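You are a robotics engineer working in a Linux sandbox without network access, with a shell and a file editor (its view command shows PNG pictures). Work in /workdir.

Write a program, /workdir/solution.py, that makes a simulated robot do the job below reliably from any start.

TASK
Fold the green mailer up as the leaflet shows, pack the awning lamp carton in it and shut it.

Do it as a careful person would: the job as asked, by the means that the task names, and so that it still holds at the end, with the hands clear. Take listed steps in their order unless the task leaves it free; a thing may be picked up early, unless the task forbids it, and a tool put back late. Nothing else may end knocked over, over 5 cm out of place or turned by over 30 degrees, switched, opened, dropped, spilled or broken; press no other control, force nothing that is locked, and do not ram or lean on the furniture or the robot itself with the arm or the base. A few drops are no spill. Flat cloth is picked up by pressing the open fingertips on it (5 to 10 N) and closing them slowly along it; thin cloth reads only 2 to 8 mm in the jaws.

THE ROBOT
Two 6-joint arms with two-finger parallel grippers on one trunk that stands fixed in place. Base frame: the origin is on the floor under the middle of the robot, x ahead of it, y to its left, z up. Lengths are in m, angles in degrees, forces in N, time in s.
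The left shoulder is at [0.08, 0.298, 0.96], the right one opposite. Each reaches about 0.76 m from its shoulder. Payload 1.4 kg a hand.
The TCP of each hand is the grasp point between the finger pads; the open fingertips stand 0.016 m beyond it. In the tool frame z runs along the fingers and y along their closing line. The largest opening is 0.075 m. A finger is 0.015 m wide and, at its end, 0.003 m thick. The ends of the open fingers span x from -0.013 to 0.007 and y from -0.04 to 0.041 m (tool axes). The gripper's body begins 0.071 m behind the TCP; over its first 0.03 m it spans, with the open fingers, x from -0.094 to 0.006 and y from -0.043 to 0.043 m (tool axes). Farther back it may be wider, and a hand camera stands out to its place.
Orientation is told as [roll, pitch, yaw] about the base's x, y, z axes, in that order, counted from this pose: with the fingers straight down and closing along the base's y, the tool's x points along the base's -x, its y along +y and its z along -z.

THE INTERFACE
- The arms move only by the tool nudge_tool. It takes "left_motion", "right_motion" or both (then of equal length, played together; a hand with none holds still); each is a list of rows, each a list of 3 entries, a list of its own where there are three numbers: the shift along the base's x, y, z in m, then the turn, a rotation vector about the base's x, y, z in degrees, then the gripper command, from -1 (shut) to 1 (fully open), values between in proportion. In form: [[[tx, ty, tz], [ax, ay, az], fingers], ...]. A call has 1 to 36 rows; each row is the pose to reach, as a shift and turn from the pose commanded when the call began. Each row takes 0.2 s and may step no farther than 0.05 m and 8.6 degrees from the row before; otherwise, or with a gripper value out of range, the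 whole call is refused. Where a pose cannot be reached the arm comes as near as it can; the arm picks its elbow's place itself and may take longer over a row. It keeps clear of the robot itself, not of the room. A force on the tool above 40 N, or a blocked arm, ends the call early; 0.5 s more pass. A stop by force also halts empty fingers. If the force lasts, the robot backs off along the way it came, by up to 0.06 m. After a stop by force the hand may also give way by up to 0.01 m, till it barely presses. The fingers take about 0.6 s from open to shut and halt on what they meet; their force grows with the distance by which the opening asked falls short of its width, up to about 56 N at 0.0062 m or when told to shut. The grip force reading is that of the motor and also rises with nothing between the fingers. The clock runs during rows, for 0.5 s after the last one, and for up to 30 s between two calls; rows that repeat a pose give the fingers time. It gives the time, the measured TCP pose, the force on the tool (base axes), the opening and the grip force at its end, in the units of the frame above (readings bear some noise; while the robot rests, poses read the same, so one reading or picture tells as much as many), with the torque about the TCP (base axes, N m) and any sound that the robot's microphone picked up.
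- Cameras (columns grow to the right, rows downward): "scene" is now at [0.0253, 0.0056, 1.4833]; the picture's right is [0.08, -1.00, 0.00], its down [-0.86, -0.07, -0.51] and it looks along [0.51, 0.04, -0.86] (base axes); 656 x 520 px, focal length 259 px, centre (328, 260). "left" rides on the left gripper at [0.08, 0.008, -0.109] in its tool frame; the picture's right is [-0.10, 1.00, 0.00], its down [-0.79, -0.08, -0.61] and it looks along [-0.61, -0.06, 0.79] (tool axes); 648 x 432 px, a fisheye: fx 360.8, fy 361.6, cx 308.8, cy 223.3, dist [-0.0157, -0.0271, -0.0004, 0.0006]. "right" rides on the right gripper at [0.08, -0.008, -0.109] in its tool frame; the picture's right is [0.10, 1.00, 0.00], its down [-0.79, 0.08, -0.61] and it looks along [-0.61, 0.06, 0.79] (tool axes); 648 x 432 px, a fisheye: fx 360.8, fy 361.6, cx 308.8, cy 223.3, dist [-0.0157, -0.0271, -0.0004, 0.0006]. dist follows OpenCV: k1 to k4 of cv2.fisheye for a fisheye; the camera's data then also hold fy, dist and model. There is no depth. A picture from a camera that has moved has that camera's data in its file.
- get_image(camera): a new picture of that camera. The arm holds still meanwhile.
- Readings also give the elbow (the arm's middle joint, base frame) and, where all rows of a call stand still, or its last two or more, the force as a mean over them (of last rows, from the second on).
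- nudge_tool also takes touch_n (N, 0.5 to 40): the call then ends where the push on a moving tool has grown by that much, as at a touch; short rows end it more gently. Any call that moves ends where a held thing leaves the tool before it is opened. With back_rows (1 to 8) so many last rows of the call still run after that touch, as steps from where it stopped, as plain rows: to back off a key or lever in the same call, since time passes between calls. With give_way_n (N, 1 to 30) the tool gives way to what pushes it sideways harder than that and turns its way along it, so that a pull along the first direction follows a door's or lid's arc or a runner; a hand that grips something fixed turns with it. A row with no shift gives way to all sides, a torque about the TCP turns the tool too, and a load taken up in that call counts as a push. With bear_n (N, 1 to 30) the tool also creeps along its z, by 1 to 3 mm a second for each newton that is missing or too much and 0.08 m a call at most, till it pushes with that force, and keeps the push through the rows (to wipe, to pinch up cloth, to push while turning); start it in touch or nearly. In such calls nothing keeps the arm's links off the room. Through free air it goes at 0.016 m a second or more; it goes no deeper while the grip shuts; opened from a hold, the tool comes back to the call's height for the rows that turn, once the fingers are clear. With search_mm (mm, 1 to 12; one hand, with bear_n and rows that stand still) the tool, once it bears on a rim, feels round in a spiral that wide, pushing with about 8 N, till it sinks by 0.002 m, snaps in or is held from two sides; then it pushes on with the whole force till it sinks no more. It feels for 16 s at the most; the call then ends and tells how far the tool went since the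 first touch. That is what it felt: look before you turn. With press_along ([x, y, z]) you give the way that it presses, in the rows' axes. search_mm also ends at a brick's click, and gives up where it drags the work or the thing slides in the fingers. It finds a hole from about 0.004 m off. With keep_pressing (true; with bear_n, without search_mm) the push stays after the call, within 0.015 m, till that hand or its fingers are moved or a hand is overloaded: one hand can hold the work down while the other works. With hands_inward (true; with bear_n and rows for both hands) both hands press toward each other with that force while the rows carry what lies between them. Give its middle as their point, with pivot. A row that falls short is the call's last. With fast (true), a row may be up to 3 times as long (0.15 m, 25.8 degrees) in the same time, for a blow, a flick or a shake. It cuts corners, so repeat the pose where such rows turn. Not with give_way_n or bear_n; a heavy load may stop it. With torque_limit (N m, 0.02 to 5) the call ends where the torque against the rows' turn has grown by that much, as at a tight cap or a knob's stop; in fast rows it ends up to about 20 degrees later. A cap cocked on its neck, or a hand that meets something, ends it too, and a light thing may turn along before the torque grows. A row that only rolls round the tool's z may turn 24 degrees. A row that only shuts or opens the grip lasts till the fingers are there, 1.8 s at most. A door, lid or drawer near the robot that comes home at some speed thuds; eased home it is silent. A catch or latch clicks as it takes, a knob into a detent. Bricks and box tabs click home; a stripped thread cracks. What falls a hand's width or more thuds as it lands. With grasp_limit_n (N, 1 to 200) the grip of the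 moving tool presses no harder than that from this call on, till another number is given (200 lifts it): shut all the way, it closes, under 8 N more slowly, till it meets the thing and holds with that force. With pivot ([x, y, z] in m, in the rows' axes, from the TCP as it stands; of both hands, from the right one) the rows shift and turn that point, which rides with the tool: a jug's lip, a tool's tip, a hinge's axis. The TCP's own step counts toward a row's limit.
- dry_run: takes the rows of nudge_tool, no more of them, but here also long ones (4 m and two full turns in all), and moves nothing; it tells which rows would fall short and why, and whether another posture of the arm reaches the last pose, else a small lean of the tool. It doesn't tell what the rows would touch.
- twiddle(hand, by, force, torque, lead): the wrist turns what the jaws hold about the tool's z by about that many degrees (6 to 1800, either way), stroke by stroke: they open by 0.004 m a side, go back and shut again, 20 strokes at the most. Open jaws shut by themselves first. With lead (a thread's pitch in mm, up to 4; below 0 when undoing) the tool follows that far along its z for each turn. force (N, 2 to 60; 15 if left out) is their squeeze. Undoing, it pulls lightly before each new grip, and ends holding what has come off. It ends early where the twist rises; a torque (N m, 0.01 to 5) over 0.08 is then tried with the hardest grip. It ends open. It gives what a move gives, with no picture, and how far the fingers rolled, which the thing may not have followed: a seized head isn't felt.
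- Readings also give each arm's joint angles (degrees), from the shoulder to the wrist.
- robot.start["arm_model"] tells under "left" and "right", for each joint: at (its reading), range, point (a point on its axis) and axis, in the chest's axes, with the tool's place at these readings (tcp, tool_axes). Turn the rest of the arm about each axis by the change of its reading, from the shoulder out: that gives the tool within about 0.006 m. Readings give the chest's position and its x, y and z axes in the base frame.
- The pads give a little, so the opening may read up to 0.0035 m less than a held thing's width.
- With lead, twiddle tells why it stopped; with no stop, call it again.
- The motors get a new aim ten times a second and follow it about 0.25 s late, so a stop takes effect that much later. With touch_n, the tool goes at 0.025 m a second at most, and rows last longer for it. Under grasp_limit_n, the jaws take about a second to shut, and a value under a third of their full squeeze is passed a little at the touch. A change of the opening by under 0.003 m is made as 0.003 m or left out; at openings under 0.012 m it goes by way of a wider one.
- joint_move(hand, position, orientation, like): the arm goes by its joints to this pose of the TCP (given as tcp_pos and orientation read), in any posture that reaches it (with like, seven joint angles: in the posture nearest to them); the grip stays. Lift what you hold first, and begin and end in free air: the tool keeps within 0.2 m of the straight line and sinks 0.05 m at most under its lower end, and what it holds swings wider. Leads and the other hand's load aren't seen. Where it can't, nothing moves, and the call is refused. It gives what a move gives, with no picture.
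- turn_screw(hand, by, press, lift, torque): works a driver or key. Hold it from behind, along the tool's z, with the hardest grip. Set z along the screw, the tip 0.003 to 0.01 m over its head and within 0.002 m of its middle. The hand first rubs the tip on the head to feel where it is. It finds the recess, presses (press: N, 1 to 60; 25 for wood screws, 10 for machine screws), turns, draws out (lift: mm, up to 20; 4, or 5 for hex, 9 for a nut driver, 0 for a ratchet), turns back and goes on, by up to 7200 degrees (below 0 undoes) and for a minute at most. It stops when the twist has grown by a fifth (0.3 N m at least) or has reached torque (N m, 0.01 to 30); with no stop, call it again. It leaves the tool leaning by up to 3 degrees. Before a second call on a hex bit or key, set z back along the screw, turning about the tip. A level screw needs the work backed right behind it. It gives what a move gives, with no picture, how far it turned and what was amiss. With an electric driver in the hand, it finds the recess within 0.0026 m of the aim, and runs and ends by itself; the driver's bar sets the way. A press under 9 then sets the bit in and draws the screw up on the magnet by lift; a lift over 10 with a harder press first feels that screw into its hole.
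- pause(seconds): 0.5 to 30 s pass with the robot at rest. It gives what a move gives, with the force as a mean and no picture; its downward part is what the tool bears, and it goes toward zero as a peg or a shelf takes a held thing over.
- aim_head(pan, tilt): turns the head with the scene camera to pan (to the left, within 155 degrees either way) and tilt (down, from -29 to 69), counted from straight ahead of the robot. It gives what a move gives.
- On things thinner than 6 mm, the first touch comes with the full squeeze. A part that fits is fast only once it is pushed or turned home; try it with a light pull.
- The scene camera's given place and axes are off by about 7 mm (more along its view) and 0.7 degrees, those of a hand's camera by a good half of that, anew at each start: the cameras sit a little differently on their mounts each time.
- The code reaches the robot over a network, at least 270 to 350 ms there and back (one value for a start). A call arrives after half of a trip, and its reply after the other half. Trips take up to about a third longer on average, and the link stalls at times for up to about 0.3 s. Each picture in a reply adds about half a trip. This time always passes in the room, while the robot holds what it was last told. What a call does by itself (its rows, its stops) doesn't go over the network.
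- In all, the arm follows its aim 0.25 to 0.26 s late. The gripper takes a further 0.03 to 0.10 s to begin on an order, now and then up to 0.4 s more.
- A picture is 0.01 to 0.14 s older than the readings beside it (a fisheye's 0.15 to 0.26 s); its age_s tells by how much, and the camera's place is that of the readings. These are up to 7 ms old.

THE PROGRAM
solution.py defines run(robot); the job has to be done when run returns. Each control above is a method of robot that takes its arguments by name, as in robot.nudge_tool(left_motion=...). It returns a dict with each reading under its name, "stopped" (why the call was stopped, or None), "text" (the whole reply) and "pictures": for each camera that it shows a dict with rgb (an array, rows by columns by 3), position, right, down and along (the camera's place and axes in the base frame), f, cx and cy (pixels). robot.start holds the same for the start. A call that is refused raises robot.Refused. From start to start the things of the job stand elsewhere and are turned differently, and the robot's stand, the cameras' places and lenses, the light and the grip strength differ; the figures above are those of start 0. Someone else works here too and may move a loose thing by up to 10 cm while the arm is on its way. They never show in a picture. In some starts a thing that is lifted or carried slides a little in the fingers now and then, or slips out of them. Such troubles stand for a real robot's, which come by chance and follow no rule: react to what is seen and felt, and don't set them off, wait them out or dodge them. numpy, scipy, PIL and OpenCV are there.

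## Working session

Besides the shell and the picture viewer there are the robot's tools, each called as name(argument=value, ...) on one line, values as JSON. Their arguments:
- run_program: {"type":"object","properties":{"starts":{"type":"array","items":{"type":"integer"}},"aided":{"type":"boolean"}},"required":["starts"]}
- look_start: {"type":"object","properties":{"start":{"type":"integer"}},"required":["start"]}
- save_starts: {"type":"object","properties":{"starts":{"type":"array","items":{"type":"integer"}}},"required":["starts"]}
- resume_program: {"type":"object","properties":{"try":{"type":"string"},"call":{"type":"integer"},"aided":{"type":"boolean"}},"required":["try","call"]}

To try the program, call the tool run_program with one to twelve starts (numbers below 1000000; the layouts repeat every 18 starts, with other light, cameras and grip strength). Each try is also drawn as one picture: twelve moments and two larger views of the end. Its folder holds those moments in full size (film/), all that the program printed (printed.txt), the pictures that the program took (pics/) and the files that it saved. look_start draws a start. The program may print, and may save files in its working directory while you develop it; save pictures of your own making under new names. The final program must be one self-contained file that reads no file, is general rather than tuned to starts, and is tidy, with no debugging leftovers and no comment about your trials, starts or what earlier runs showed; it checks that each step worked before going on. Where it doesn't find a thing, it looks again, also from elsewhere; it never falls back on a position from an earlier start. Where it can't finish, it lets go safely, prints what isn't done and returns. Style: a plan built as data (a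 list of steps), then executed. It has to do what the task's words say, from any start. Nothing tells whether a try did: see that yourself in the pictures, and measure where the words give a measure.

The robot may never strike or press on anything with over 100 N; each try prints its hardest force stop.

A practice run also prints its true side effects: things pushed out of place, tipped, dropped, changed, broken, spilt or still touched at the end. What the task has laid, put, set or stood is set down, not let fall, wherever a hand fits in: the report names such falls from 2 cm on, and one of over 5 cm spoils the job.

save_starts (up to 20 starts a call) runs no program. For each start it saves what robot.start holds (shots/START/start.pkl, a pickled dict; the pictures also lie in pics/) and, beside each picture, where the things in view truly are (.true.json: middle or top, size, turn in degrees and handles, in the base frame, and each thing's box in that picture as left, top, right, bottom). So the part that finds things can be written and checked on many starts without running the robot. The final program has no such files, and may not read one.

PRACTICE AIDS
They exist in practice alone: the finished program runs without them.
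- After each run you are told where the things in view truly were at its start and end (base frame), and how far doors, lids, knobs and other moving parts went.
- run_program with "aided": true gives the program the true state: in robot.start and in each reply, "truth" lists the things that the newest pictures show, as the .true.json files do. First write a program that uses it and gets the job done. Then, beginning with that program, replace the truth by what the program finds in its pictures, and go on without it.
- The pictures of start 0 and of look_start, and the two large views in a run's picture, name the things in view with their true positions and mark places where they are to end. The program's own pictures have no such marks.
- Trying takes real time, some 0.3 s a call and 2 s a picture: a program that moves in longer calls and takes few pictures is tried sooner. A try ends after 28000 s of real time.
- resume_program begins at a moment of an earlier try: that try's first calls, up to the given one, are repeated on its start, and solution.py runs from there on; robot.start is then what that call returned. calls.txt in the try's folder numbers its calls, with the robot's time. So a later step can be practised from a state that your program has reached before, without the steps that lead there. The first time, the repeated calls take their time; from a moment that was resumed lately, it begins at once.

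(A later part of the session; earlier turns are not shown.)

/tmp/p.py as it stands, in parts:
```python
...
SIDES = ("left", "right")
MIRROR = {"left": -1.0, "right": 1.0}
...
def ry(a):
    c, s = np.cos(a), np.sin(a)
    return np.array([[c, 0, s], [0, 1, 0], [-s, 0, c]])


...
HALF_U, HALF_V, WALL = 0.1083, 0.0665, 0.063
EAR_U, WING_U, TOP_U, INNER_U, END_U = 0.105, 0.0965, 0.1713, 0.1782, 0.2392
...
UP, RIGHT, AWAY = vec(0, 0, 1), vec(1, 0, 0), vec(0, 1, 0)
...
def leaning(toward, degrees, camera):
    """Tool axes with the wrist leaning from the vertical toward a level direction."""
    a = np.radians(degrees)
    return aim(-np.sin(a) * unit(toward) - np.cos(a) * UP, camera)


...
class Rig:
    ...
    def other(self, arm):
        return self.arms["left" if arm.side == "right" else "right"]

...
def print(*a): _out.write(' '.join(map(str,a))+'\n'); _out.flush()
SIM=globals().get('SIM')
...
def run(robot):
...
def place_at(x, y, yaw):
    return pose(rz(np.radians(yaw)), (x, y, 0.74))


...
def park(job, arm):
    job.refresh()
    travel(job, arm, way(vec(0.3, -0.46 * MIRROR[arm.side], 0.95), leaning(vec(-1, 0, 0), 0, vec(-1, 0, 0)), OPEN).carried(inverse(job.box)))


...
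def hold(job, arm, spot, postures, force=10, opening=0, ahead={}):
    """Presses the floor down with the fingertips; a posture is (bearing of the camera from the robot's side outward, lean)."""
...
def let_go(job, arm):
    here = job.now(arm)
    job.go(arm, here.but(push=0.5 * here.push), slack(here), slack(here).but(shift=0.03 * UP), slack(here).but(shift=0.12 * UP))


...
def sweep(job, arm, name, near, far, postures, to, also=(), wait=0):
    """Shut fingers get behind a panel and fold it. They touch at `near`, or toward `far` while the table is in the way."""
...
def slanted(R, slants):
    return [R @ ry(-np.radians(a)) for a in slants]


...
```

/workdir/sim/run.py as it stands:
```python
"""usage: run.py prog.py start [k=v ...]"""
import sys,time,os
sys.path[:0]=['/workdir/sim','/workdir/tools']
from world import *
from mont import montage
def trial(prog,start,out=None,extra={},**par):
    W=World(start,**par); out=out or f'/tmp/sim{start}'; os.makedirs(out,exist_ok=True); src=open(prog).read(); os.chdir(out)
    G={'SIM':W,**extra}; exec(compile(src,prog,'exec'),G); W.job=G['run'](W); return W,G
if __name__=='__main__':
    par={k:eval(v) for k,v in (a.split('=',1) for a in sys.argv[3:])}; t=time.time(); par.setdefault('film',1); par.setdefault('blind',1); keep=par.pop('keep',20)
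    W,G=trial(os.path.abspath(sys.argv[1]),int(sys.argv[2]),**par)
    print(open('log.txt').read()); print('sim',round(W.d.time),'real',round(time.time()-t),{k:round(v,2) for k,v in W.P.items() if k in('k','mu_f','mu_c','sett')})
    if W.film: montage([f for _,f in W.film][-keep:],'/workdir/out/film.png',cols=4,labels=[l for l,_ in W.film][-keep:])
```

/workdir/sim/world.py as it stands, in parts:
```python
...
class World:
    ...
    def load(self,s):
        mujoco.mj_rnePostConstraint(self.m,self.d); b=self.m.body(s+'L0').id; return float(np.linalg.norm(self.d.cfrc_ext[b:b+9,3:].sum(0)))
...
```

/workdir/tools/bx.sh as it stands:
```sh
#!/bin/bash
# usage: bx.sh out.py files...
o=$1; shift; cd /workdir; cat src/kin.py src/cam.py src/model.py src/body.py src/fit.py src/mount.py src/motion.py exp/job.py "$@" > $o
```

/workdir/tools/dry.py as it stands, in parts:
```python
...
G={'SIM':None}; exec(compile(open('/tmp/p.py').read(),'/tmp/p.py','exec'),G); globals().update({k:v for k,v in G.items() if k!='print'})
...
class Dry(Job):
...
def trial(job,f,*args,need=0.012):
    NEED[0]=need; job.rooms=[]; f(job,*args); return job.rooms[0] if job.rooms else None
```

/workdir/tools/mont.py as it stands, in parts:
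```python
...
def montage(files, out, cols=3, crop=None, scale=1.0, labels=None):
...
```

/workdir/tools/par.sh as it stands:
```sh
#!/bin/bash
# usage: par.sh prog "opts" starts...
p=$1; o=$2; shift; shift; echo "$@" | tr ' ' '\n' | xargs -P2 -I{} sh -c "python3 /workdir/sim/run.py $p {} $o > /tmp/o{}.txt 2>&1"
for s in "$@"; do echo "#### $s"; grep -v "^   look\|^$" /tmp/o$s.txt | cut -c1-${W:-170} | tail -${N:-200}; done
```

```bash
cd /workdir && time N=120 tools/par.sh /tmp/p.py "film=0 W=[0.405,0.17,-93]" 13 7 | awk '/^####/{c++} {print}' | grep -v "option\|stroke" | head -110
```

```text
#### 13
== 0 park right 
== 1 pry left left back ear
[8] tilted 14s @307,183,-85 l[-129,93,23]w58 LBE=41
[9] pried 16s @307,180,-85 l[-147,93,77]w75 LBE=15
== 2 hold right 
[12] holds 25s @307,180,-85 l[-147,93,77]w75 r[51,-16,6]w0 
== 3 sweep left left back ear
[15] started 33s @307,180,-85 l[-148,94,18]w0 r[51,-16,6]w0 LBE=34
[16] swept 38s @307,180,-85 l[-67,94,13]w0 r[50,-16,6]w0 LBE=168
[17] left 40s @307,180,-85 l[-142,93,133]w0 r[50,-16,6]w0 LBE=89
== 4 let_go right 
== 5 drag left 
[22] dragged 49s @300,179,-94 l[-104,96,36]w2 r[50,0,125]w0 
[23] dragged 50s @303,167,-92 l[-106,96,36]w2 r[38,-5,125]w0 
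[24] let go 53s @304,163,-92 l[-106,97,113]w30 r[34,-6,125]w0 
== 6 hold right 
[27] holds 58s @304,164,-92 l[-106,97,114]w30 r[51,-15,6]w0 
== 7 raise_back left 
[30] pinched 64s @304,164,-92 l[-106,94,34]w2 r[51,-15,6]w0 
[31] stands 68s @304,163,-92 l[-121,51,38]w2 r[50,-15,6]w0 back=68 LBE=60
[33] let go 72s @304,163,-92 l[-147,61,109]w30 r[50,-15,6]w0 back=24 lid=-4 LBE=76
== 8 raise_back left 
[36] pinched 78s @304,163,-92 l[-113,76,42]w2 r[50,-15,6]w0 
[37] stands 81s @304,163,-92 l[-122,38,26]w2 r[50,-15,6]w0 back=89 lid=-1 LBE=60
[40] let go 117s @304,163,-93 l[-143,50,113]w30 r[48,-14,6]w0 back=37 LBE=76
== 9 let_go right 
== 10 park right 
== 11 slide left 
[45] holds 130s @304,163,-93 l[0,-1,4]w75 
[46] slid 133s @336,173,-94 l[-1,3,4]w75 
[47] slid 136s @404,171,-93 l[-2,7,4]w75 
== 12 sweep right right back ear
[50] started 144s @406,171,-93 l[-2,9,4]w75 r[152,100,21]w0 RBE=17
   TEXT 51 right hand out of reach, approached as far as the arm can: rows 22 (the arm would meet the other arm)
[51] FAILED stopped 149s @407,171,-93 l[-2,11,4]w75 r[77,93,37]w0 back=22 lid=-4 RBE=145
sim 149 real 17 {'k': 1.32, 'mu_f': 0.96, 'mu_c': 0.57, 'sett': 0.57}
#### 7
== 0 park right 
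== 1 pry left left back ear
[8] tilted 15s @347,200,-88 l[-129,93,24]w59 LBE=42
[9] pried 17s @346,198,-88 l[-146,92,76]w75 LBE=15
== 2 hold right 
[12] holds 26s @346,198,-88 l[-145,92,77]w75 r[49,-15,6]w0 
== 3 sweep left left back ear
[15] started 34s @346,198,-88 l[-148,93,19]w0 r[49,-15,6]w0 LBE=34
[16] swept 39s @346,197,-88 l[-67,93,12]w0 r[49,-15,6]w0 LBE=169
[17] left 42s @346,197,-88 l[-141,93,133]w0 r[49,-15,6]w0 LBE=89
== 4 let_go right 
== 5 drag left 
[22] dragged 50s @342,176,-94 l[-103,96,38]w0 r[30,-7,124]w0 
[23] dragged 51s @344,167,-92 l[-105,96,39]w0 r[20,-11,124]w0 
[24] let go 54s @344,161,-93 l[-106,93,113]w30 r[15,-11,124]w0 
== 6 hold right 
[27] holds 60s @344,161,-93 l[-106,93,113]w30 r[50,-15,6]w0 
== 7 raise_back left 
[30] pinched 65s @344,161,-93 l[-106,95,34]w2 r[49,-14,6]w0 
[31] stands 68s @344,162,-92 l[-105,56,45]w2 r[50,-14,6]w0 back=56 lid=-3
[33] let go 72s @344,162,-92 l[-106,62,120]w30 r[49,-14,6]w0 back=16
== 8 raise_back left 
[36] pinched 78s @344,162,-92 l[-106,83,41]w2 r[49,-14,6]w0 
[37] stands 81s @344,162,-92 l[-105,44,38]w2 r[49,-14,6]w0 back=72
[40] let go 116s @341,163,-91 l[-107,54,121]w30 r[49,-12,6]w0 back=25
== 9 let_go right 
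== 10 park right 
== 11 slide left 
[45] holds 128s @341,163,-91 l[0,-1,4]w75 
[46] slid 131s @349,167,-91 l[-1,1,4]w75 
[47] slid 134s @387,173,-91 l[-2,5,5]w75 
[48] slid 135s @402,173,-92 l[-2,7,5]w75 
== 12 sweep right right back ear
[51] started 144s @406,174,-92 l[-2,11,5]w75 r[165,106,5]w0 
[52] swept 150s @407,174,-92 l[-2,12,4]w75 r[71,98,30]w0 back=11 RBE=154
[53] left 152s @407,174,-92 l[-2,13,4]w75 r[141,53,135]w0 back=21 RBE=81
== 13 park right 
== 14 let_go left 
== 15 pry left front
[62] tilted 172s @420,172,-92 l[-35,-89,26]w59 front=41
[63] pried 174s @421,172,-92 l[-35,-104,80]w75 front=15
== 16 hold right 
[66] holds 182s @422,172,-92 l[-35,-104,80]w75 r[69,20,7]w0 
== 17 sweep left front
[69] started 190s @425,173,-93 l[-35,-120,10]w0 r[69,20,7]w0 front=22
[70] swept 194s @437,173,-98 l[-33,-45,35]w0 r[68,19,7]w0 front=128
[72] left 227s @450,171,-103 l[-9,-140,133]w0 r[68,13,7]w0 front=64
== 18 sweep left left front ear
[75] started 234s @450,171,-103 l[-157,-103,22]w0 r[68,13,7]w0 front=68 LFE=9
[76] swept 239s @450,171,-103 l[-70,-73,38]w0 r[68,13,7]w0 front=53 LFE=161
[77] left 242s @450,171,-103 l[-140,-46,146]w0 r[68,13,7]w0 front=64 LFE=85
== 19 sweep left left back ear
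[80] started 251s @450,171,-103 l[-94,87,53]w0 r[68,12,7]w0 LBE=111
[81] swept 254s @450,171,-103 l[-68,100,26]w0 r[67,12,7]w0 back=10 LBE=159
   TEXT 82 left hand out of reach, approached as far as the arm can: rows 9 (left: out of reach [ 15.  71. -64.  -8.  51.  21.])
[82] FAILED stopped 256s @450,171,-103 l[-144,75,140]w0 r[67,12,7]w0 back=19 LBE=89
sim 257 real 26 {'k': 1.18, 'mu_f': 0.97, 'mu_c': 0.57, 'sett': 0.57}
real	0m27.078s
user	0m44.368s
sys	0m0.230s
```

```bash
cd /workdir && cat tools/mont.py | head -20; cat src/cam.py; ls runs | tail -12; ls runs/018_start*/ | head -30
```

```text
import sys, numpy as np
from PIL import Image, ImageDraw
def montage(files, out, cols=3, crop=None, scale=1.0, labels=None):
    ims=[]
    for i,f in enumerate(files):
        im=Image.open(f).convert('RGB') if isinstance(f,str) else Image.fromarray(f)
        if crop: im=im.crop(crop)
        if scale!=1: im=im.resize((int(im.width*scale),int(im.height*scale)),Image.LANCZOS)
        d=ImageDraw.Draw(im); t=labels[i] if labels else (f if isinstance(f,str) else str(i))
        d.rectangle((0,0,6*len(t)+4,12),fill=(0,0,0)); d.text((2,0),t,fill=(255,255,0))
        ims.append(im)
    w=max(i.width for i in ims); h=max(i.height for i in ims)
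    rows=(len(ims)+cols-1)//cols
    M=Image.new('RGB',(w*cols,h*rows))
    for k,im in enumerate(ims): M.paste(im,((k%cols)*w,(k//cols)*h))
    M.save(out)


class View:
    """A picture with its lens; `T` is the camera's pose as the robot reads it."""

    def __init__(self, picture):
        self.rgb = np.asarray(picture["rgb"])
        axes = np.column_stack([picture["right"], picture["down"], picture["along"]])
        self.T = pose(Rotation.from_matrix(axes).as_matrix(), picture["position"])
        self.focal = vec(picture["f"], picture.get("fy", picture["f"]))
        self.centre = vec(picture["cx"], picture["cy"])
        self.dist = np.asarray(picture["dist"]) if picture.get("model") == "fisheye" else None

    def bend(self, angle):
        a2 = angle * angle
        return angle * (1 + a2 * (self.dist[0] + a2 * (self.dist[1] + a2 * (self.dist[2] + a2 * self.dist[3]))))

    def pixels(self, points):
        """Pixels of points that are given in the camera's own frame."""
        if self.dist is None:
            return points[..., :2] / np.maximum(points[..., 2:], 1e-3) * self.focal + self.centre
        r = np.maximum(np.linalg.norm(points[..., :2], axis=-1, keepdims=True), 1e-9)
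        angle = np.minimum(np.arctan2(r, points[..., 2:]), 1.45)
        return points[..., :2] / r * self.bend(angle) * self.focal + self.centre

    def rays(self, pixels):
        """Directions, in the camera's own frame, in which pixels look."""
        xy = (np.asarray(pixels, float) - self.centre) / self.focal
        if self.dist is None:
            d = np.concatenate([xy, np.ones_like(xy[..., :1])], -1)
            return d / np.linalg.norm(d, axis=-1, keepdims=True)
        r = np.maximum(np.linalg.norm(xy, axis=-1, keepdims=True), 1e-9)
        grid = np.linspace(0, 1.45, 300)
        angle = np.interp(r, self.bend(grid), grid)
        return np.concatenate([xy / r * np.sin(angle), np.cos(angle)], -1)
016_start4
016_start40
017_start13
017_start16
017_start2
017_start22
017_start4
018_start0
018_start13
018_start14
018_start2
018_start3
runs/018_start0/:
calls.txt
film
film.png
log.pkl
log.txt
pics
printed.txt
solution.py

runs/018_start13/:
calls.txt
film
film.png
log.pkl
log.txt
pics
printed.txt
solution.py

runs/018_start14/:
calls.txt
film
film.png
log.pkl
log.txt
pics
printed.txt
solution.py
```

```bash
cd /workdir && python3 - <<'E'
import sys; sys.path.insert(0,'tools')
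from mont import montage
import pickle
ims=[pickle.load(open(f'shots/{i}/start.pkl','rb'))['pictures']['scene']['rgb'][40:400,110:560] for i in (5,6,8,9,10,11,13,14,1)]
montage(ims,'out/m.png',cols=3,labels=[str(i) for i in (5,6,8,9,10,11,13,14,1)])
E
```

```text
(no output)
```

View /workdir/out/m.png

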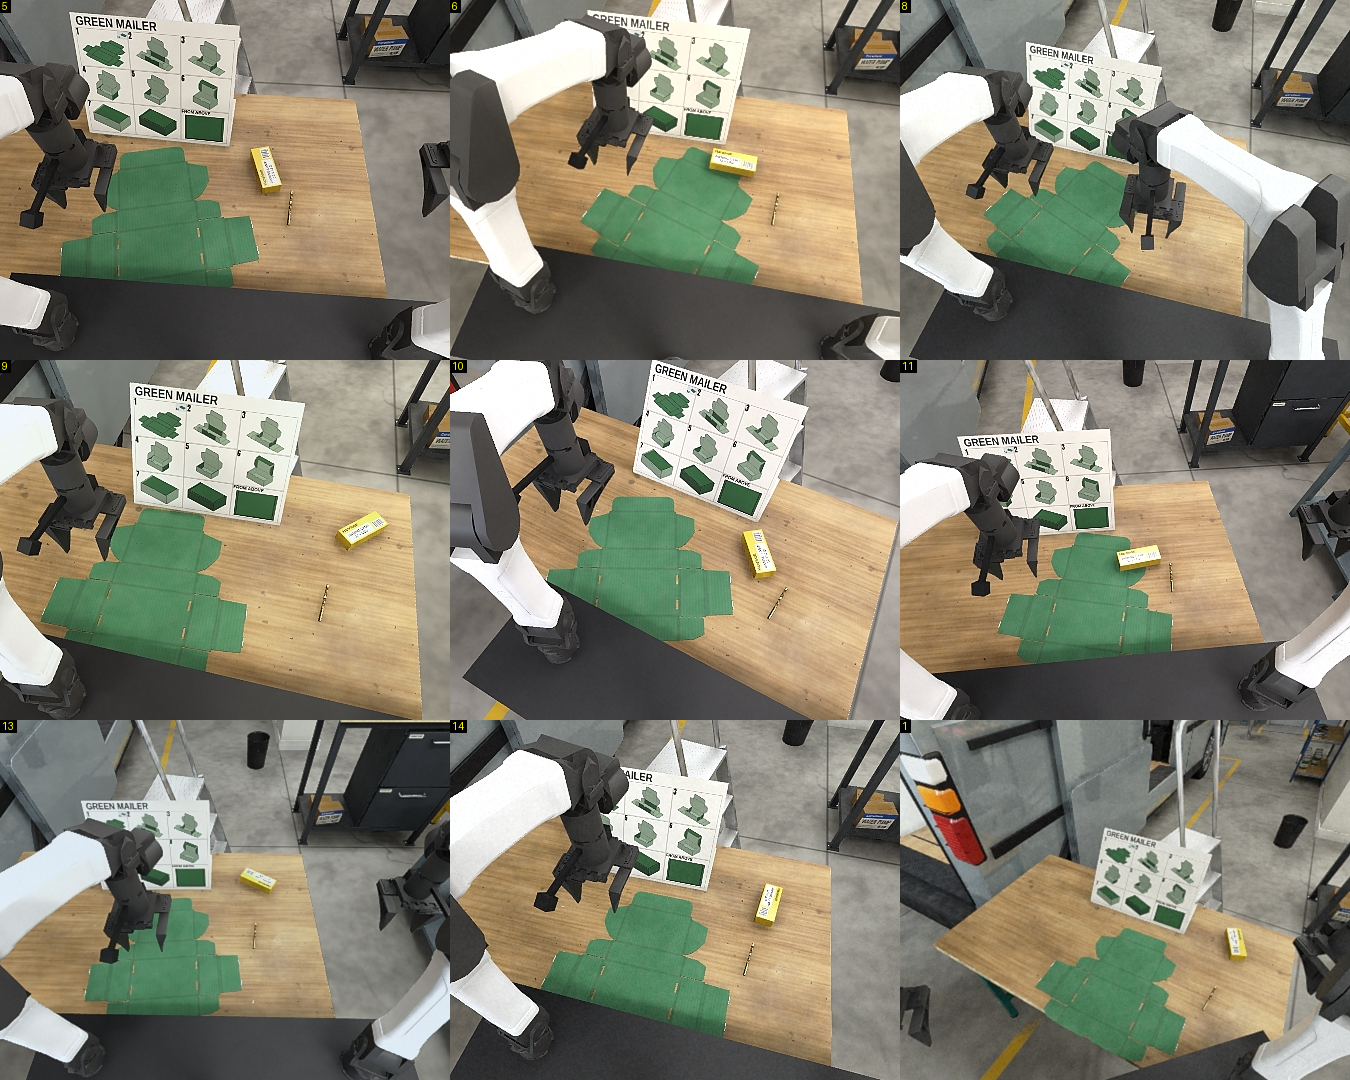

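```bash
cd /workdir && cat tools/dry.py; cat /tmp/t2.py | head -30
```

```text
"""planning-only evaluation of steps"""
import pickle,os
os.chdir('/tmp'); import builtins
G={'SIM':None}; exec(compile(open('/tmp/p.py').read(),'/tmp/p.py','exec'),G); globals().update({k:v for k,v in G.items() if k!='print'})
START=pickle.load(open('/workdir/shots/13/start.pkl','rb'))
class Dry(Job):
    def __init__(self,W,angles={}):
        class Rb: start=START; pause=lambda *a,**k: None
        Rig.__init__(self,Rb()); self.box=self.true_box=place_at(*W); self.angles={**{n:0.0 for n in PANELS if n!='floor'},**angles}; self.angle=dict(self.angles); self.memo={}; self.rooms=[]
        for a in self.arms.values(): park(self,a)
    def go(self,arm,*ways,**k): arm.command=arm.command_for(ways[-1].carried(self.box)); arm.joints=arm.want; arm.opening=max(ways[-1].opening,0.003)
    def look(self,arm): pass
    def show(self,*a,**k): pass
    def expect(self,*a): pass
    def note(self,r): pass
NEED=[0.012]
def fwr(job,arm,options,make,need=0):
    rooms=[]
    for o in options:
        rooms.append(min(room(job,arm,w,fold({**job.angle,**a})) for w,a in make(o)))
        if rooms[-1]>=NEED[0]: break
    job.rooms.append((round(max(rooms)*1000),int(np.argmax(rooms)))); return options[int(np.argmax(rooms))]
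G['first_with_room']=fwr; G['travel']=lambda job,arm,goal: job.go(arm,goal); G['print']=lambda *a:None; G['settle']=lambda *a,**k:None
def trial(job,f,*args,need=0.012):
    NEED[0]=need; job.rooms=[]; f(job,*args); return job.rooms[0] if job.rooms else None
exec(open('/workdir/tools/dry.py').read())
AFTER={12:{'right back ear':90},15:{'front':16},17:{'front':86},18:{'left front ear':90},19:{'left back ear':90},20:{'left inner':15},21:{'left outer':22,'left top':41},22:{'back':90},24:{'right front ear':90},25:{'right inner':15},26:{'right outer':22,'right top':41},27:{'right outer':90,'right top':90,'right inner':90}}
ks=list(range(11,30)); print(' '*22,' '.join(f'{k:7}' for k in ks if k not in(13,14,23,28)))
for W in [(x,y,a) for x in (.39,.41) for y in (.08,.14,.21) for a in (-78,-90,-102)]:
    J=Dry(W,{'back':48,'left back ear':76}); G['SIM']=type('S',(),{'P':{'W':W}}); P=plan(J); G['SIM']=None; row=[]
    for k in ks:
        f,*args=P[k]; r=trial(J,f,*args); J.angles.update(AFTER.get(k,{}))
        if r: row.append(f'{r[0]:4}/{r[1]:<2}')
    print(f'{str(W):22}',' '.join(row))
```

```bash
cd /workdir && cat > /tmp/t3.py <<'E'
exec(open('/workdir/tools/dry.py').read())
out=[]
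G['print']=lambda *a: out.append(a[1]) if a[0].startswith('   stroke') else None
for y,yaw in ((.17,-93),(.12,-90),(.21,-90)):
  for x in (.25,.28,.31,.35,.39):
    row=[]
    for s in SIDES:
        for b in (0,25):
            J=Dry((x,y,yaw),{'back':b,'left back ear':92,'right back ear':92}); A=J.arms[s]; O=J.other(A)
            h=trial(J,hold,O,0.05*O.out-0.015*AWAY,[(b_,l) for l in (25,35,45) for b_ in (90,70,50,30)])
            r=trial(J,raise_back,A,False); row.append(f'{s[0]}{b}: {out[-1]} {r[0]}')
        row.append(f'h{h[0]}')
    print(x,y,yaw,' | '.join(row))
E
python3 /tmp/t3.py
```

```text
0.25 0.17 -93 l0: (70, 35, 24) 19 | l25: (84, 35, 32) 14 | h25 | r0: (60, 60, 0) 0 | r25: (84, 35, 32) 14 | h25
0.28 0.17 -93 l0: (70, 60, 16) 17 | l25: (84, 60, 40) 16 | h25 | r0: (50, 60, 0) 10 | r25: (70, 35, 24) 19 | h25
0.31 0.17 -93 l0: (70, 60, 16) 17 | l25: (91, 60, 40) 16 | h25 | r0: (50, 90, -8) 18 | r25: (70, 60, 16) 17 | h25
0.35 0.17 -93 l0: (60, 90, 8) 32 | l25: (84, 90, 32) 20 | h25 | r0: (70, 90, -8) -54 | r25: (60, 90, 8) 32 | h25
0.39 0.17 -93 l0: (50, 90, 0) 40 | l25: (84, 90, 32) 19 | h25 | r0: (84, 90, -8) -89 | r25: (50, 90, 0) 40 | h25
0.25 0.12 -90 l0: (70, 35, 24) 19 | l25: (84, 35, 32) 14 | h25 | r0: (50, 35, 8) 14 | r25: (84, 35, 32) 14 | h25
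0.28 0.12 -90 l0: (60, 60, 16) 20 | l25: (84, 35, 32) 14 | h25 | r0: (50, 60, 0) 20 | r25: (84, 35, 32) 14 | h25
0.31 0.12 -90 l0: (60, 90, 16) 18 | l25: (84, 60, 40) 16 | h25 | r0: (50, 90, 0) 19 | r25: (77, 60, 24) 19 | h25
0.35 0.12 -90 l0: (60, 90, 8) 32 | l25: (84, 90, 32) 20 | h25 | r0: (50, 90, -8) 18 | r25: (70, 90, 16) 22 | h25
0.39 0.12 -90 l0: (50, 90, 0) 40 | l25: (84, 90, 32) 18 | h25 | r0: (77, 90, -8) -59 | r25: (60, 90, 8) 32 | h25
0.25 0.21 -90 l0: (70, 35, 24) 19 | l25: (84, 35, 32) 14 | h25 | r0: (50, 60, -8) -4 | r25: (60, 35, 16) 16 | h25
0.28 0.21 -90 l0: (60, 60, 16) 20 | l25: (84, 35, 32) 14 | h25 | r0: (70, 90, -8) -43 | r25: (60, 60, 16) 14 | h25
0.31 0.21 -90 l0: (70, 60, 16) 17 | l25: (91, 60, 40) 16 | h25 | r0: (77, 90, -8) -65 | r25: (60, 90, 8) 24 | h25
0.35 0.21 -90 l0: (60, 90, 8) 32 | l25: (84, 90, 32) 17 | h25 | r0: (84, 90, -8) -97 | r25: (50, 90, 0) 40 | h25
0.39 0.21 -90 l0: (50, 90, 0) 40 | l25: (84, 90, 32) 20 | h25 | r0: (91, 90, -8) -132 | r25: (50, 90, -8) 18 | h25
```

```bash
cd /workdir && cat > exp/m4.py <<'E'
def plan(job):
    s=job.memo.setdefault('side','left' if job.box[1,3]>0 else 'right'); L=job.arms[s]; R=job.other(L); o=L.out; m=MIRROR[s]; t=R.side
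    W=(SIM and SIM.P.get('W')) or globals().get('WORK',(0.40,0.17,-93)); W=(W[0],-m*W[1],W[2] if m<0 else -180-W[2])
    x1=job.memo.setdefault('x1',min(W[0],job.box[0,3]))
    across=[(b,l) for l in (25,35,45) for b in (90,70,50,30)]; far=[(b,l) for l in (40,35,46) for b in (90,70,50,30)]
    def flap(a): g=MIRROR[a.side]; return (sweep,a,a.side+' outer',(g*0.158,-0.03),(g*0.238,-0.03),slanted(leaning(a.out,40,-AWAY),range(8,41,4)),92,(a.side+' top',a.side+' inner'))
    def front_ear(a): g=MIRROR[a.side]; return (sweep,a,a.side+' front ear',(g*0.148,-0.1),(g*0.166,-0.1),[leaning(a.out,l,c) for l in (15,25,35,5) for c in (a.out,a.out-0.5*AWAY,a.out-AWAY)],168)
    def back_ear(a): g=MIRROR[a.side]; return (sweep,a,a.side+' back ear',(g*0.147,0.093),(g*0.1665,0.093),slanted(leaning(a.out,40,-AWAY),range(0,41,4)),170)
    def back_ear_up(a): g=MIRROR[a.side]; return (sweep,a,a.side+' back ear',(g*0.147,0.105),(g*0.1665,0.105),[leaning(-AWAY+k*a.out,l,-AWAY+c*a.out) for l in (25,35) for k in (0,0.5) for c in (0,1,5)],168)
    def pry_ear(a): return (pry,a,a.side+' back ear',a.out*EAR_U+0.093*AWAY,a.out,0.0624,-AWAY)
    def pry_flap(a): return (pry,a,a.side+' inner',a.out*INNER_U,a.out,0.061,-AWAY,range(12,41,4))
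    def holder(a): return (hold,a,0.05*a.out-0.015*AWAY,across)
    return [(park,R),pry_ear(L),holder(R),back_ear(L),(let_go,R),(drag,L,place_at(x1,*W[1:])),      #0..5
      pry_ear(R),holder(L),back_ear(R),(let_go,L),                                                  #6..9
      holder(R),(raise_back,L,False),(raise_back,L,False,30),(let_go,R),(park,R),                   #10..14
      (slide,L,place_at(*W)),(let_go,L),                                                            #15..16
      (pry,L,'front',0.035*o-HALF_V*AWAY,-AWAY,0.0629,o,(0,10,20,30)),                              #17
      (hold,R,-0.07*o+0.025*AWAY,far,10,0.05),
      (sweep,L,'front',(m*0.035,-0.109),(m*0.035,-0.1285),[leaning(-AWAY,l,o) for l in (35,30,25,20,15,10)],128,(),30),
      (raise_back,L,True),(let_go,R),                                                               #20..21
      front_ear(R),pry_flap(R),flap(R),(roll,R,True),                                               #22..25
      (unpinch,L),back_ear_up(L),front_ear(L),pry_flap(L),flap(L),(roll,L,False),(park,L),(unpinch,R),(park,R)]
def main(job):
    P=plan(job); a,b=(SIM and SIM.P.get('range')) or globals().get('RANGE',(0,99))
    for k,(f,*args) in list(enumerate(P))[a:b]:
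        print('==',k,f.__name__,args[0].side,args[1] if len(args)>1 and isinstance(args[1],str) else ''); f(job,*args)
E
tools/bx.sh /tmp/p.py exp/steps.py exp/m4.py && time N=200 tools/par.sh /tmp/p.py "film=0" 13 7 >/dev/null; for s in 13 7; do echo "## $s"; sed -n '/^== 15/,$p' /tmp/o$s.txt | grep -v "look\|^$" | cut -c1-150; done
```

```text
## 13
## 7
real	0m6.379s
user	0m12.230s
sys	0m0.161s
```

```bash
cd /workdir && grep -v "look\|^$" /tmp/o13.txt | tail -8 | cut -c1-200;  grep -v "look\|^$" /tmp/o7.txt | tail -5 | cut -c1-200
```

```text
[22] dragged 49s @305,179,-94 l[-105,96,36]w2 r[50,-5,125]w0 
[23] dragged 50s @307,165,-92 l[-105,96,36]w2 r[36,-10,125]w0 
[24] let go 53s @309,165,-92 l[-106,97,113]w30 r[36,-12,125]w0 
== 6 pry right right back ear
   option 10 of 11 0.002
   TEXT 29 stopped in row 8 (right hand): force 12 N, lag 0.079
[29] FAILED stopped 63s @309,165,-92 l[-106,97,114]w30 r[138,93,6]w75 
sim 63 real 5 {'k': 1.32, 'mu_f': 0.96, 'mu_c': 0.57, 'sett': 0.57}
== 6 pry right right back ear
   option 10 of 11 -0.05
   TEXT 29 stopped in row 8 (right hand): force 12 N, lag 0.080
[29] FAILED stopped 64s @349,163,-93 l[-106,93,113]w30 r[139,94,6]w75 
sim 64 real 6 {'k': 1.18, 'mu_f': 0.97, 'mu_c': 0.57, 'sett': 0.57}
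```

```bash
cd /workdir && python3 - <<'E'
s=open('exp/m4.py').read()
s=s.replace("def pry_ear(a): return (pry,a,a.side","def pry_ear(a): return (pry,L,a.side")
open('exp/m4.py','w').write(s)
E
cat > tools/tl.sh <<'E'
#!/bin/bash
# usage: tl.sh "pattern" starts... : show own-sim logs from a pattern on
p=$1; shift; for s in "$@"; do echo "## $s"; if grep -q "^== $p " /tmp/o$s.txt; then sed -n "/^== $p /,\$p" /tmp/o$s.txt; else tail -9 /tmp/o$s.txt; fi | grep -v "look\|^$" | cut -c1-${W:-150}; done
E
chmod +x tools/tl.sh; tools/bx.sh /tmp/p.py exp/steps.py exp/m4.py && time tools/par.sh /tmp/p.py "film=0" 13 7 >/dev/null; tools/tl.sh 6 13; tools/tl.sh 19 7
```

```text
## 13
== 6 pry left right back ear
   option 1 of 11 -0.04
   travel spare -0.007 [np.float64(0.046), np.float64(-0.043)]
   TEXT 25 left hand out of reach, approached as far as the arm can: rows 5 (the arm would meet the other arm)
[25] FAILED stopped 54s @309,165,-92 l[-62,92,184]w52 r[36,-12,125]w0 
sim 55 real 5 {'k': 1.32, 'mu_f': 0.96, 'mu_c': 0.57, 'sett': 0.57}
## 7
[23] dragged 51s @348,162,-93 l[-111,96,40]w0 r[16,-15,124]w0 
[24] let go 54s @349,163,-93 l[-106,93,112]w30 r[16,-16,124]w0 
== 6 pry left right back ear
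   option 0 of 11 -0.041
   travel spare -0.013 [np.float64(0.047), np.float64(-0.04)]
   TEXT 25 left hand out of reach, approached as far as the arm can: rows 4 (the arm would meet the other arm)
[25] FAILED stopped 55s @349,163,-93 l[-65,85,110]w52 r[16,-16,124]w0 
sim 55 real 6 {'k': 1.18, 'mu_f': 0.97, 'mu_c': 0.57, 'sett': 0.57}
real	0m6.549s
user	0m12.322s
sys	0m0.232s
```

```bash
cd /workdir && python3 - <<'E'
s=open('exp/m4.py').read()
s=s.replace("back_ear(L),(let_go,R),(drag","back_ear(L),(leave,R),(drag").replace("back_ear(R),(let_go,L), ","back_ear(R),(let_go,L), ").replace("(let_go,R),(park,R),                   #10..14","(leave,R),(park,R),                   #10..14")
s="def leave(job,arm): let_go(job,arm); park(job,arm)\n"+s
open('exp/m4.py','w').write(s)
E
tools/bx.sh /tmp/p.py exp/steps.py exp/m4.py && time tools/par.sh /tmp/p.py "film=0" 13 7 >/dev/null; tools/tl.sh 6 13; tools/tl.sh 19 7
```

```text
## 13
== 6 pry left right back ear
[32] tilted 69s @309,166,-92 l[129,92,23]w58 RBE=40
[33] pried 72s @309,171,-92 l[147,94,76]w75 RBE=15
== 7 hold left 
[36] holds 80s @309,171,-92 l[-50,-15,6]w0 
== 8 sweep right right back ear
[39] started 88s @309,171,-92 l[-50,-15,6]w0 r[145,94,18]w0 RBE=36
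[40] swept 93s @309,171,-92 l[-49,-15,6]w0 r[67,94,13]w0 RBE=168
[41] left 96s @309,171,-92 l[-49,-15,6]w0 r[140,93,135]w0 RBE=89
== 9 let_go left 
== 10 hold right 
   option 8 of 12 0.013
[45] holds 107s @309,171,-92 l[-49,-15,124]w0 r[50,-15,7]w0 
== 11 raise_back left 
   option 95 of 162 0.017
   stroke (70, 60, 16)
[48] pinched 116s @309,171,-92 l[-106,94,34]w2 r[49,-15,7]w0 
[49] stands 120s @309,171,-92 l[-121,52,38]w2 r[49,-15,7]w0 back=68 LBE=60
[51] let go 124s @310,171,-92 l[-147,61,109]w30 r[48,-15,7]w0 back=25 lid=-4 LBE=76
== 12 raise_back left 
   option 11 of 162 0.021
   stroke (91, 60, 40)
[54] pinched 130s @310,171,-92 l[-113,76,42]w2 r[48,-15,7]w0 
[55] stands 133s @310,171,-92 l[-122,38,26]w2 r[48,-15,7]w0 back=89 lid=-1 LBE=60
[58] let go 169s @310,170,-93 l[-142,50,113]w30 r[46,-14,7]w0 back=37 LBE=76
== 13 leave right 
== 14 park right 
== 15 slide left 
[64] holds 183s @310,170,-93 l[0,-1,4]w75 
[65] slid 186s @332,175,-93 l[-1,2,4]w75 
[66] slid 189s @398,171,-93 l[-1,6,4]w75 
== 16 let_go left 
== 17 pry left front
   option 3 of 4 0.009
[74] tilted 204s @423,169,-93 l[-36,-89,25]w59 front=40
[75] pried 207s @425,169,-93 l[-36,-107,80]w75 front=14
== 18 hold right 
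   option 1 of 12 0.016
   TEXT 78 stopped in row 13 (right hand): force 8 N, lag 0.085
[78] FAILED stopped 215s @427,169,-93 tilt(13, 15) l[-36,-109,80]w75 r[46,41,41]w50 lid=-4 RBE=103
sim 215 real 23 {'k': 1.32, 'mu_f': 0.96, 'mu_c': 0.57, 'sett': 0.57}
## 7
   option 2 of 4 0.018
[75] tilted 204s @419,166,-87 l[-37,-90,25]w59 front=41
[76] pried 206s @421,166,-87 l[-35,-104,79]w75 front=15
== 18 hold right 
   option 1 of 12 0.017
   TEXT 79 stopped in row 14 (right hand): force 8 N, lag 0.084
[79] FAILED stopped 214s @424,166,-87 tilt(16, 19) l[-35,-107,79]w75 r[52,41,36]w50 
sim 215 real 21 {'k': 1.18, 'mu_f': 0.97, 'mu_c': 0.57, 'sett': 0.57}
real	0m24.013s
user	0m44.902s
sys	0m0.197s
```

```bash
cd /workdir && cat > /tmp/t3.py <<'E'
exec(open('/workdir/tools/dry.py').read())
for W in ((.40,.17,-93),(.41,.13,-90)):
 print(W)
 for s in SIDES:
  for u0,uh in ((.035,.07),(.035,.04),(.02,.04),(.0,.05),(0,.03),(-.02,.05),(-.02,.03)):
    row=[]
    for hl in (30,40):
      for sl in (0,15,30):
        J=Dry(W,{'back':40,'left back ear':80,'right back ear':92,'front':16}); A=J.arms[s]; O=J.other(A); m=MIRROR[s]
        h=trial(J,hold,O,uh*O.out+0.015*AWAY,[(b_,hl) for b_ in (90,70,50)])
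        r=trial(J,sweep,A,'front',(m*u0,-0.109),(m*u0,-0.1285),[leaning(-AWAY,l,A.out)@ry(np.radians(sl)) for l in (35,30,25,20)],128)
        row.append(f'{h[0]:3}/{h[1]} {r[0]:3}/{r[1]}')
    print(s[0],u0,uh,' | '.join(row))
E
python3 /tmp/t3.py
```

```text
(0.4, 0.17, -93)
l 0.035 0.07  16/1  17/3 |  16/1 -22/0 |  16/1 -42/0 |  23/1  18/3 |  23/1  -8/2 |  23/1 -42/0
l 0.035 0.04  21/2  -6/0 |  21/2 -53/0 |  21/2 -40/0 |  19/2  -3/1 |  19/2 -43/2 |  19/2 -69/1
l 0.02 0.04  21/2 -19/0 |  21/2 -51/0 |  21/2 -31/0 |  19/2  -4/1 |  19/2 -57/2 |  19/2 -58/2
l 0.0 0.05  20/2 -27/0 |  20/2 -44/0 |  20/2 -38/0 |  20/2 -11/0 |  20/2 -64/2 |  20/2 -52/0
l 0 0.03  19/0  -7/0 |  19/0 -23/0 |  19/0 -25/0 |  20/2 -27/0 |  20/2 -66/3 |  20/2 -53/0
l -0.02 0.05  20/2 -35/0 |  20/2 -44/0 |  20/2 -51/0 |  20/2 -26/3 |  20/2 -67/3 |  20/2 -57/0
l -0.02 0.03  19/0  -9/0 |  19/0 -25/0 |  19/0 -26/0 |  20/2 -34/3 |  20/2 -55/2 |  20/2 -61/0
r 0.035 0.07  23/2  -8/0 |  23/2 -87/0 |  23/2 -174/0 |  13/1  -4/0 |  13/1 -87/0 |  13/1 -174/0
r 0.035 0.04  22/0   0/1 |  22/0 -87/0 |  22/0 -174/0 |  20/2 -39/0 |  20/2 -87/0 |  20/2 -174/0
r 0.02 0.04  22/0  -3/1 |  22/0 -106/0 |  22/0 -194/0 |  20/2 -47/0 |  20/2 -106/0 |  20/2 -194/0
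r 0.0 0.05  12/0 -46/0 |  12/0 -132/0 |  12/0 -223/0 |  20/2 -47/0 |  20/2 -132/0 |  20/2 -223/0
r 0 0.03  31/0 -46/0 |  31/0 -132/0 |  31/0 -223/0 |  17/0 -46/0 |  17/0 -132/0 |  17/0 -223/0
r -0.02 0.05  12/0 -69/0 |  12/0 -158/0 |  12/0 -252/0 |  20/2 -69/0 |  20/2 -158/0 |  20/2 -252/0
r -0.02 0.03  31/0 -69/0 |  31/0 -158/0 |  31/0 -252/0 |  17/0 -69/0 |  17/0 -158/0 |  17/0 -252/0
(0.41, 0.13, -90)
l 0.035 0.07  16/1   9/1 |  16/1 -26/0 |  16/1 -34/0 |  23/1  17/2 |  23/1 -13/0 |  23/1 -46/0
l 0.035 0.04  21/2 -16/0 |  21/2 -51/0 |  21/2 -39/0 |  19/2   3/1 |  19/2 -56/2 |  19/2 -59/1
l 0.02 0.04  21/2 -27/0 |  21/2 -45/0 |  21/2 -44/0 |  19/2 -10/2 |  19/2 -66/2 |  19/2 -58/0
l 0.0 0.05  20/2 -34/0 |  20/2 -37/0 |  20/2 -52/0 |  20/2 -21/3 |  20/2 -70/2 |  20/2 -64/0
l 0 0.03  19/0  -2/0 |  19/0 -25/0 |  19/0 -29/0 |  20/2 -30/3 |  20/2 -65/3 |  20/2 -62/0
l -0.02 0.05  20/2 -38/0 |  20/2 -36/0 |  20/2 -57/0 |  20/2 -34/3 |  20/2 -64/2 |  20/2 -65/0
l -0.02 0.03  19/0 -15/0 |  19/0 -20/0 |  19/0 -30/0 |  20/2 -41/3 |  20/2 -47/0 |  20/2 -68/1
r 0.035 0.07  23/2 -14/0 |  23/2 -28/0 |  23/2 -112/0 |  13/1  -2/0 |  13/1 -16/0 |  13/1 -112/0
r 0.035 0.04  22/0   1/1 |  22/0 -11/0 |  22/0 -112/0 |  20/2 -39/0 |  20/2 -60/0 |  20/2 -112/0
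r 0.02 0.04  22/0   0/0 |  22/0 -48/0 |  22/0 -131/0 |  20/2 -51/0 |  20/2 -55/0 |  20/2 -131/0
r 0.0 0.05  12/0   0/0 |  12/0 -71/0 |  12/0 -157/0 |  20/2 -57/0 |  20/2 -71/0 |  20/2 -157/0
r 0 0.03  31/0  -2/0 |  31/0 -71/0 |  31/0 -157/0 |  17/0   0/0 |  17/0 -71/0 |  17/0 -157/0
r -0.02 0.05  12/0  -2/0 |  12/0 -95/0 |  12/0 -184/0 |  20/2 -61/0 |  20/2 -95/0 |  20/2 -184/0
r -0.02 0.03  31/0  -8/0 |  31/0 -95/0 |  31/0 -184/0 |  17/0   0/0 |  17/0 -95/0 |  17/0 -184/0
```

```bash
cd /workdir && sed -i 's/@ry(np.radians(sl))/@ry(-np.radians(sl))/; s/for sl in (0,15,30)/for sl in (10,20,30,40)/; s/for W in ((.40,.17,-93),(.41,.13,-90))/for W in ((.40,.17,-93),(.37,.15,-90))/' /tmp/t3.py && python3 /tmp/t3.py
```

```text
(0.4, 0.17, -93)
l 0.035 0.07  16/1   8/3 |  16/1 -11/3 |  16/1 -17/3 |  16/1  -8/3 |  23/1   8/3 |  23/1 -11/3 |  23/1 -17/3 |  23/1  -8/3
l 0.035 0.04  21/2  -3/3 |  21/2 -11/3 |  21/2 -17/3 |  21/2  -8/3 |  19/2  -8/2 |  19/2 -11/3 |  19/2 -17/3 |  19/2  -8/3
l 0.02 0.04  21/2  -3/2 |  21/2  -6/3 |  21/2 -16/3 |  21/2 -13/3 |  19/2 -10/2 |  19/2  -6/3 |  19/2 -16/3 |  19/2 -13/3
l 0.0 0.05  20/2  -3/1 |  20/2   1/3 |  20/2 -13/3 |  20/2 -17/3 |  20/2  -1/1 |  20/2 -10/3 |  20/2 -13/3 |  20/2 -17/3
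l 0 0.03  19/0  -3/1 |  19/0  -4/3 |  19/0 -13/3 |  19/0 -17/3 |  20/2 -10/0 |  20/2 -13/2 |  20/2 -13/3 |  20/2 -17/3
l -0.02 0.05  20/2 -10/0 |  20/2  -7/2 |  20/2  -6/3 |  20/2 -17/3 |  20/2 -10/0 |  20/2  -8/2 |  20/2  -6/3 |  20/2 -17/3
l -0.02 0.03  19/0 -11/0 |  19/0 -12/3 |  19/0 -10/3 |  19/0 -17/3 |  20/2 -21/0 |  20/2 -12/2 |  20/2 -17/3 |  20/2 -17/3
r 0.035 0.07  23/2   0/1 |  23/2  13/3 |  23/2   9/3 |  23/2   6/3 |  13/1   5/2 |  13/1  13/3 |  13/1   9/3 |  13/1   6/3
r 0.035 0.04  22/0   0/2 |  22/0   5/3 |  22/0   9/3 |  22/0   6/3 |  20/2 -12/0 |  20/2   8/3 |  20/2   9/3 |  20/2   6/3
r 0.02 0.04  22/0   0/1 |  22/0   5/2 |  22/0  10/3 |  22/0   7/3 |  20/2 -25/0 |  20/2   4/3 |  20/2  10/3 |  20/2   7/3
r 0.0 0.05  12/0  -1/1 |  12/0   0/1 |  12/0   4/3 |  12/0   8/3 |  20/2 -33/0 |  20/2  -6/1 |  20/2  11/3 |  20/2   8/3
r 0 0.03  31/0  -1/1 |  31/0  -4/1 |  31/0  -3/2 |  31/0   0/2 |  17/0   0/1 |  17/0   0/1 |  17/0   5/3 |  17/0   8/3
r -0.02 0.05  12/0   1/1 |  12/0  -3/1 |  12/0  -3/1 |  12/0   1/2 |  20/2 -46/0 |  20/2 -18/0 |  20/2  -3/1 |  20/2   6/3
r -0.02 0.03  31/0  -6/0 |  31/0   1/1 |  31/0  -4/1 |  31/0  -4/2 |  17/0   1/1 |  17/0  -1/1 |  17/0  -3/2 |  17/0   1/2
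(0.37, 0.15, -90)
l 0.035 0.07  16/1 -15/3 |  16/1 -24/3 |  16/1 -47/3 |  16/1 -55/3 |  23/1 -15/3 |  23/1 -24/3 |  23/1 -47/3 |  23/1 -55/3
l 0.035 0.04  21/2 -15/3 |  21/2 -24/3 |  21/2 -47/3 |  21/2 -55/3 |  19/2 -15/3 |  19/2 -24/3 |  19/2 -47/3 |  19/2 -55/3
l 0.02 0.04  21/2 -15/3 |  21/2 -18/3 |  21/2 -40/3 |  21/2 -54/3 |  19/2 -17/3 |  19/2 -18/3 |  19/2 -40/3 |  19/2 -54/3
l 0.0 0.05  20/2 -15/3 |  20/2 -18/3 |  20/2 -28/3 |  20/2 -48/3 |  20/2 -20/3 |  20/2 -18/3 |  20/2 -28/3 |  20/2 -48/3
l 0 0.03  19/0 -15/3 |  19/0 -18/3 |  19/0 -28/3 |  19/0 -48/3 |  20/2 -19/3 |  20/2 -19/3 |  20/2 -28/3 |  20/2 -48/3
l -0.02 0.05  20/2 -30/1 |  20/2 -18/3 |  20/2 -20/3 |  20/2 -38/3 |  20/2 -18/3 |  20/2 -18/3 |  20/2 -20/3 |  20/2 -38/3
l -0.02 0.03  19/0 -21/2 |  19/0 -18/3 |  19/0 -20/3 |  19/0 -38/3 |  20/2 -30/1 |  20/2 -18/3 |  20/2 -20/3 |  20/2 -38/3
r 0.035 0.07  23/2 -15/3 |  23/2 -19/3 |  23/2 -21/3 |  23/2 -17/3 |  13/1 -15/3 |  13/1 -19/3 |  13/1 -21/3 |  13/1 -17/3
r 0.035 0.04  22/0 -15/3 |  22/0 -19/3 |  22/0 -21/3 |  22/0 -17/3 |  20/2 -15/3 |  20/2 -19/3 |  20/2 -21/3 |  20/2 -17/3
r 0.02 0.04  22/0 -15/3 |  22/0 -19/3 |  22/0 -21/3 |  22/0 -17/3 |  20/2 -27/3 |  20/2 -19/3 |  20/2 -21/3 |  20/2 -17/3
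r 0.0 0.05  12/0 -15/3 |  12/0 -19/3 |  12/0 -21/3 |  12/0 -16/3 |  20/2 -38/3 |  20/2 -19/3 |  20/2 -21/3 |  20/2 -16/3
r 0 0.03  31/0 -18/3 |  31/0 -19/3 |  31/0 -21/3 |  31/0 -16/3 |  17/0 -15/3 |  17/0 -19/3 |  17/0 -21/3 |  17/0 -16/3
r -0.02 0.05  12/0 -17/3 |  12/0 -18/3 |  12/0 -21/3 |  12/0 -16/3 |  20/2 -45/0 |  20/2 -20/3 |  20/2 -21/3 |  20/2 -16/3
r -0.02 0.03  31/0 -21/2 |  31/0 -18/3 |  31/0 -21/3 |  31/0 -16/3 |  17/0 -17/3 |  17/0 -18/3 |  17/0 -21/3 |  17/0 -16/3
```

```bash
cd /workdir && cat > /tmp/e.py <<'E'
def main(job):
    L,R=job.arms['left'],job.arms['right']; park(job,R); park(job,L)
    if SIM.P['var']==0:
        hold(job,R,0.07*RIGHT+0.015*AWAY,[(b,l) for l in (40,35,46) for b in (90,70,50,30)])
        sweep(job,L,'front',(-0.035,-0.113),(-0.035,-0.1285),[leaning(-AWAY,l,L.out) for l in (35,30,25,20,15,10)],128,(),30)
    else:
        hold(job,L,-0.045*RIGHT+0.015*AWAY,[(b,l) for l in (40,35,46) for b in (90,70,50,30)],14)
        sweep(job,R,'front',(0.015,-0.113),(0.015,-0.1285),[leaning(-AWAY,l,R.out)@ry(-np.radians(s)) for l in (30,25,20,15) for s in (20,30)],128,(),30)
E
tools/bx.sh /tmp/p.py exp/steps.py /tmp/e.py; python3 - <<'E'
s=open('/workdir/sim/run.py').read()
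s=s.replace("keep=par.pop('keep',20)","keep=par.pop('keep',20)\n    if 'st' in par: par['angles']=json.load(open('/workdir/sim/states.json'))[str(par.pop('st'))]")
open('/workdir/sim/run.py','w').write(s)
import json
e={'left back ear':80,'right back ear':92}
json.dump({'1':{'back':48,'front':16,**e},'2':{'back':48,'front':74,**e}},open('/workdir/sim/states.json','w'))
E
for v in 0 1; do tools/par.sh /tmp/p.py "film=0 st=1 place=[0.40,0.17,-93] var=$v" 13 7 9 0 | grep -v "holds\|started\|^sim\|look" | cut -c1-130; done
```

```text
#### 13
   option 1 of 12 0.023
   option 4 of 6 0.006
   settle 3.9 mm 5.0 + 1.9 N
[10] swept 28s @406,172,-95 l[-34,-50,42]w0 r[70,15,7]w0 front=117
[12] left 61s @425,171,-103 l[-10,-141,132]w0 r[69,6,7]w0 front=58
#### 7
   option 1 of 12 0.023
   option 3 of 6 0.017
[9] swept 27s @408,172,-96 l[-33,-47,43]w0 r[68,14,7]w0 front=120
[11] left 61s @424,170,-102 l[-11,-142,132]w0 r[69,8,7]w0 front=60
#### 9
   option 1 of 12 0.023
   option 3 of 6 0.018
   settle 4.9 mm 5.0 + 2.6 N
[10] swept 27s @414,173,-99 l[-33,-65,36]w0 r[68,14,7]w0 front=101
[12] left 60s @432,168,-106 l[-1,-150,132]w0 r[67,6,7]w0 front=51
#### 0
   option 1 of 12 0.023
   option 2 of 6 0.012
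[9] swept 26s @410,174,-97 l[-32,-51,42]w0 r[69,14,7]w0 front=116
[11] left 59s @428,171,-105 l[-2,-148,132]w0 r[69,5,7]w0 front=57
#### 13
   option 2 of 12 0.02
   option 7 of 8 0.012
   settle 9.0 mm 5.0 + 2.4 N
[10] swept 25s @426,172,-88 l[-41,-3,7]w0 r[14,-74,36]w0 front=83 LFE=-22
[12] left 59s @455,184,-75 l[-36,-28,7]w0 r[-2,-175,126]w0 front=43 LFE=-3
#### 7
   option 2 of 12 0.02
   option 7 of 8 0.018
   settle 5.9 mm 5.0 + 1.6 N
[10] swept 27s @416,172,-90 l[-42,3,7]w0 r[13,-65,40]w0 front=100 LFE=-32
[12] left 61s @446,180,-78 l[-37,-19,7]w0 r[5,-165,125]w0 front=54 LFE=-5
#### 9
   option 2 of 12 0.02
   option 7 of 8 0.014
   settle 8.4 mm 5.0 + 2.2 N
[10] swept 25s @427,171,-87 l[-42,-6,7]w0 r[14,-73,33]w0 front=84 LFE=-19
[12] left 59s @455,186,-73 l[-35,-25,7]w0 r[-6,-175,125]w0 front=45 LFE=-3
#### 0
   option 2 of 12 0.02
   option 7 of 8 0.018
   settle 6.4 mm 5.0 + 1.7 N
[10] swept 25s @426,171,-88 l[-44,-5,7]w0 r[15,-73,33]w0 front=84 LFE=-12
[12] left 59s @450,189,-72 l[-35,-21,7]w0 r[-4,-171,126]w0 front=47 LFE=-4
```

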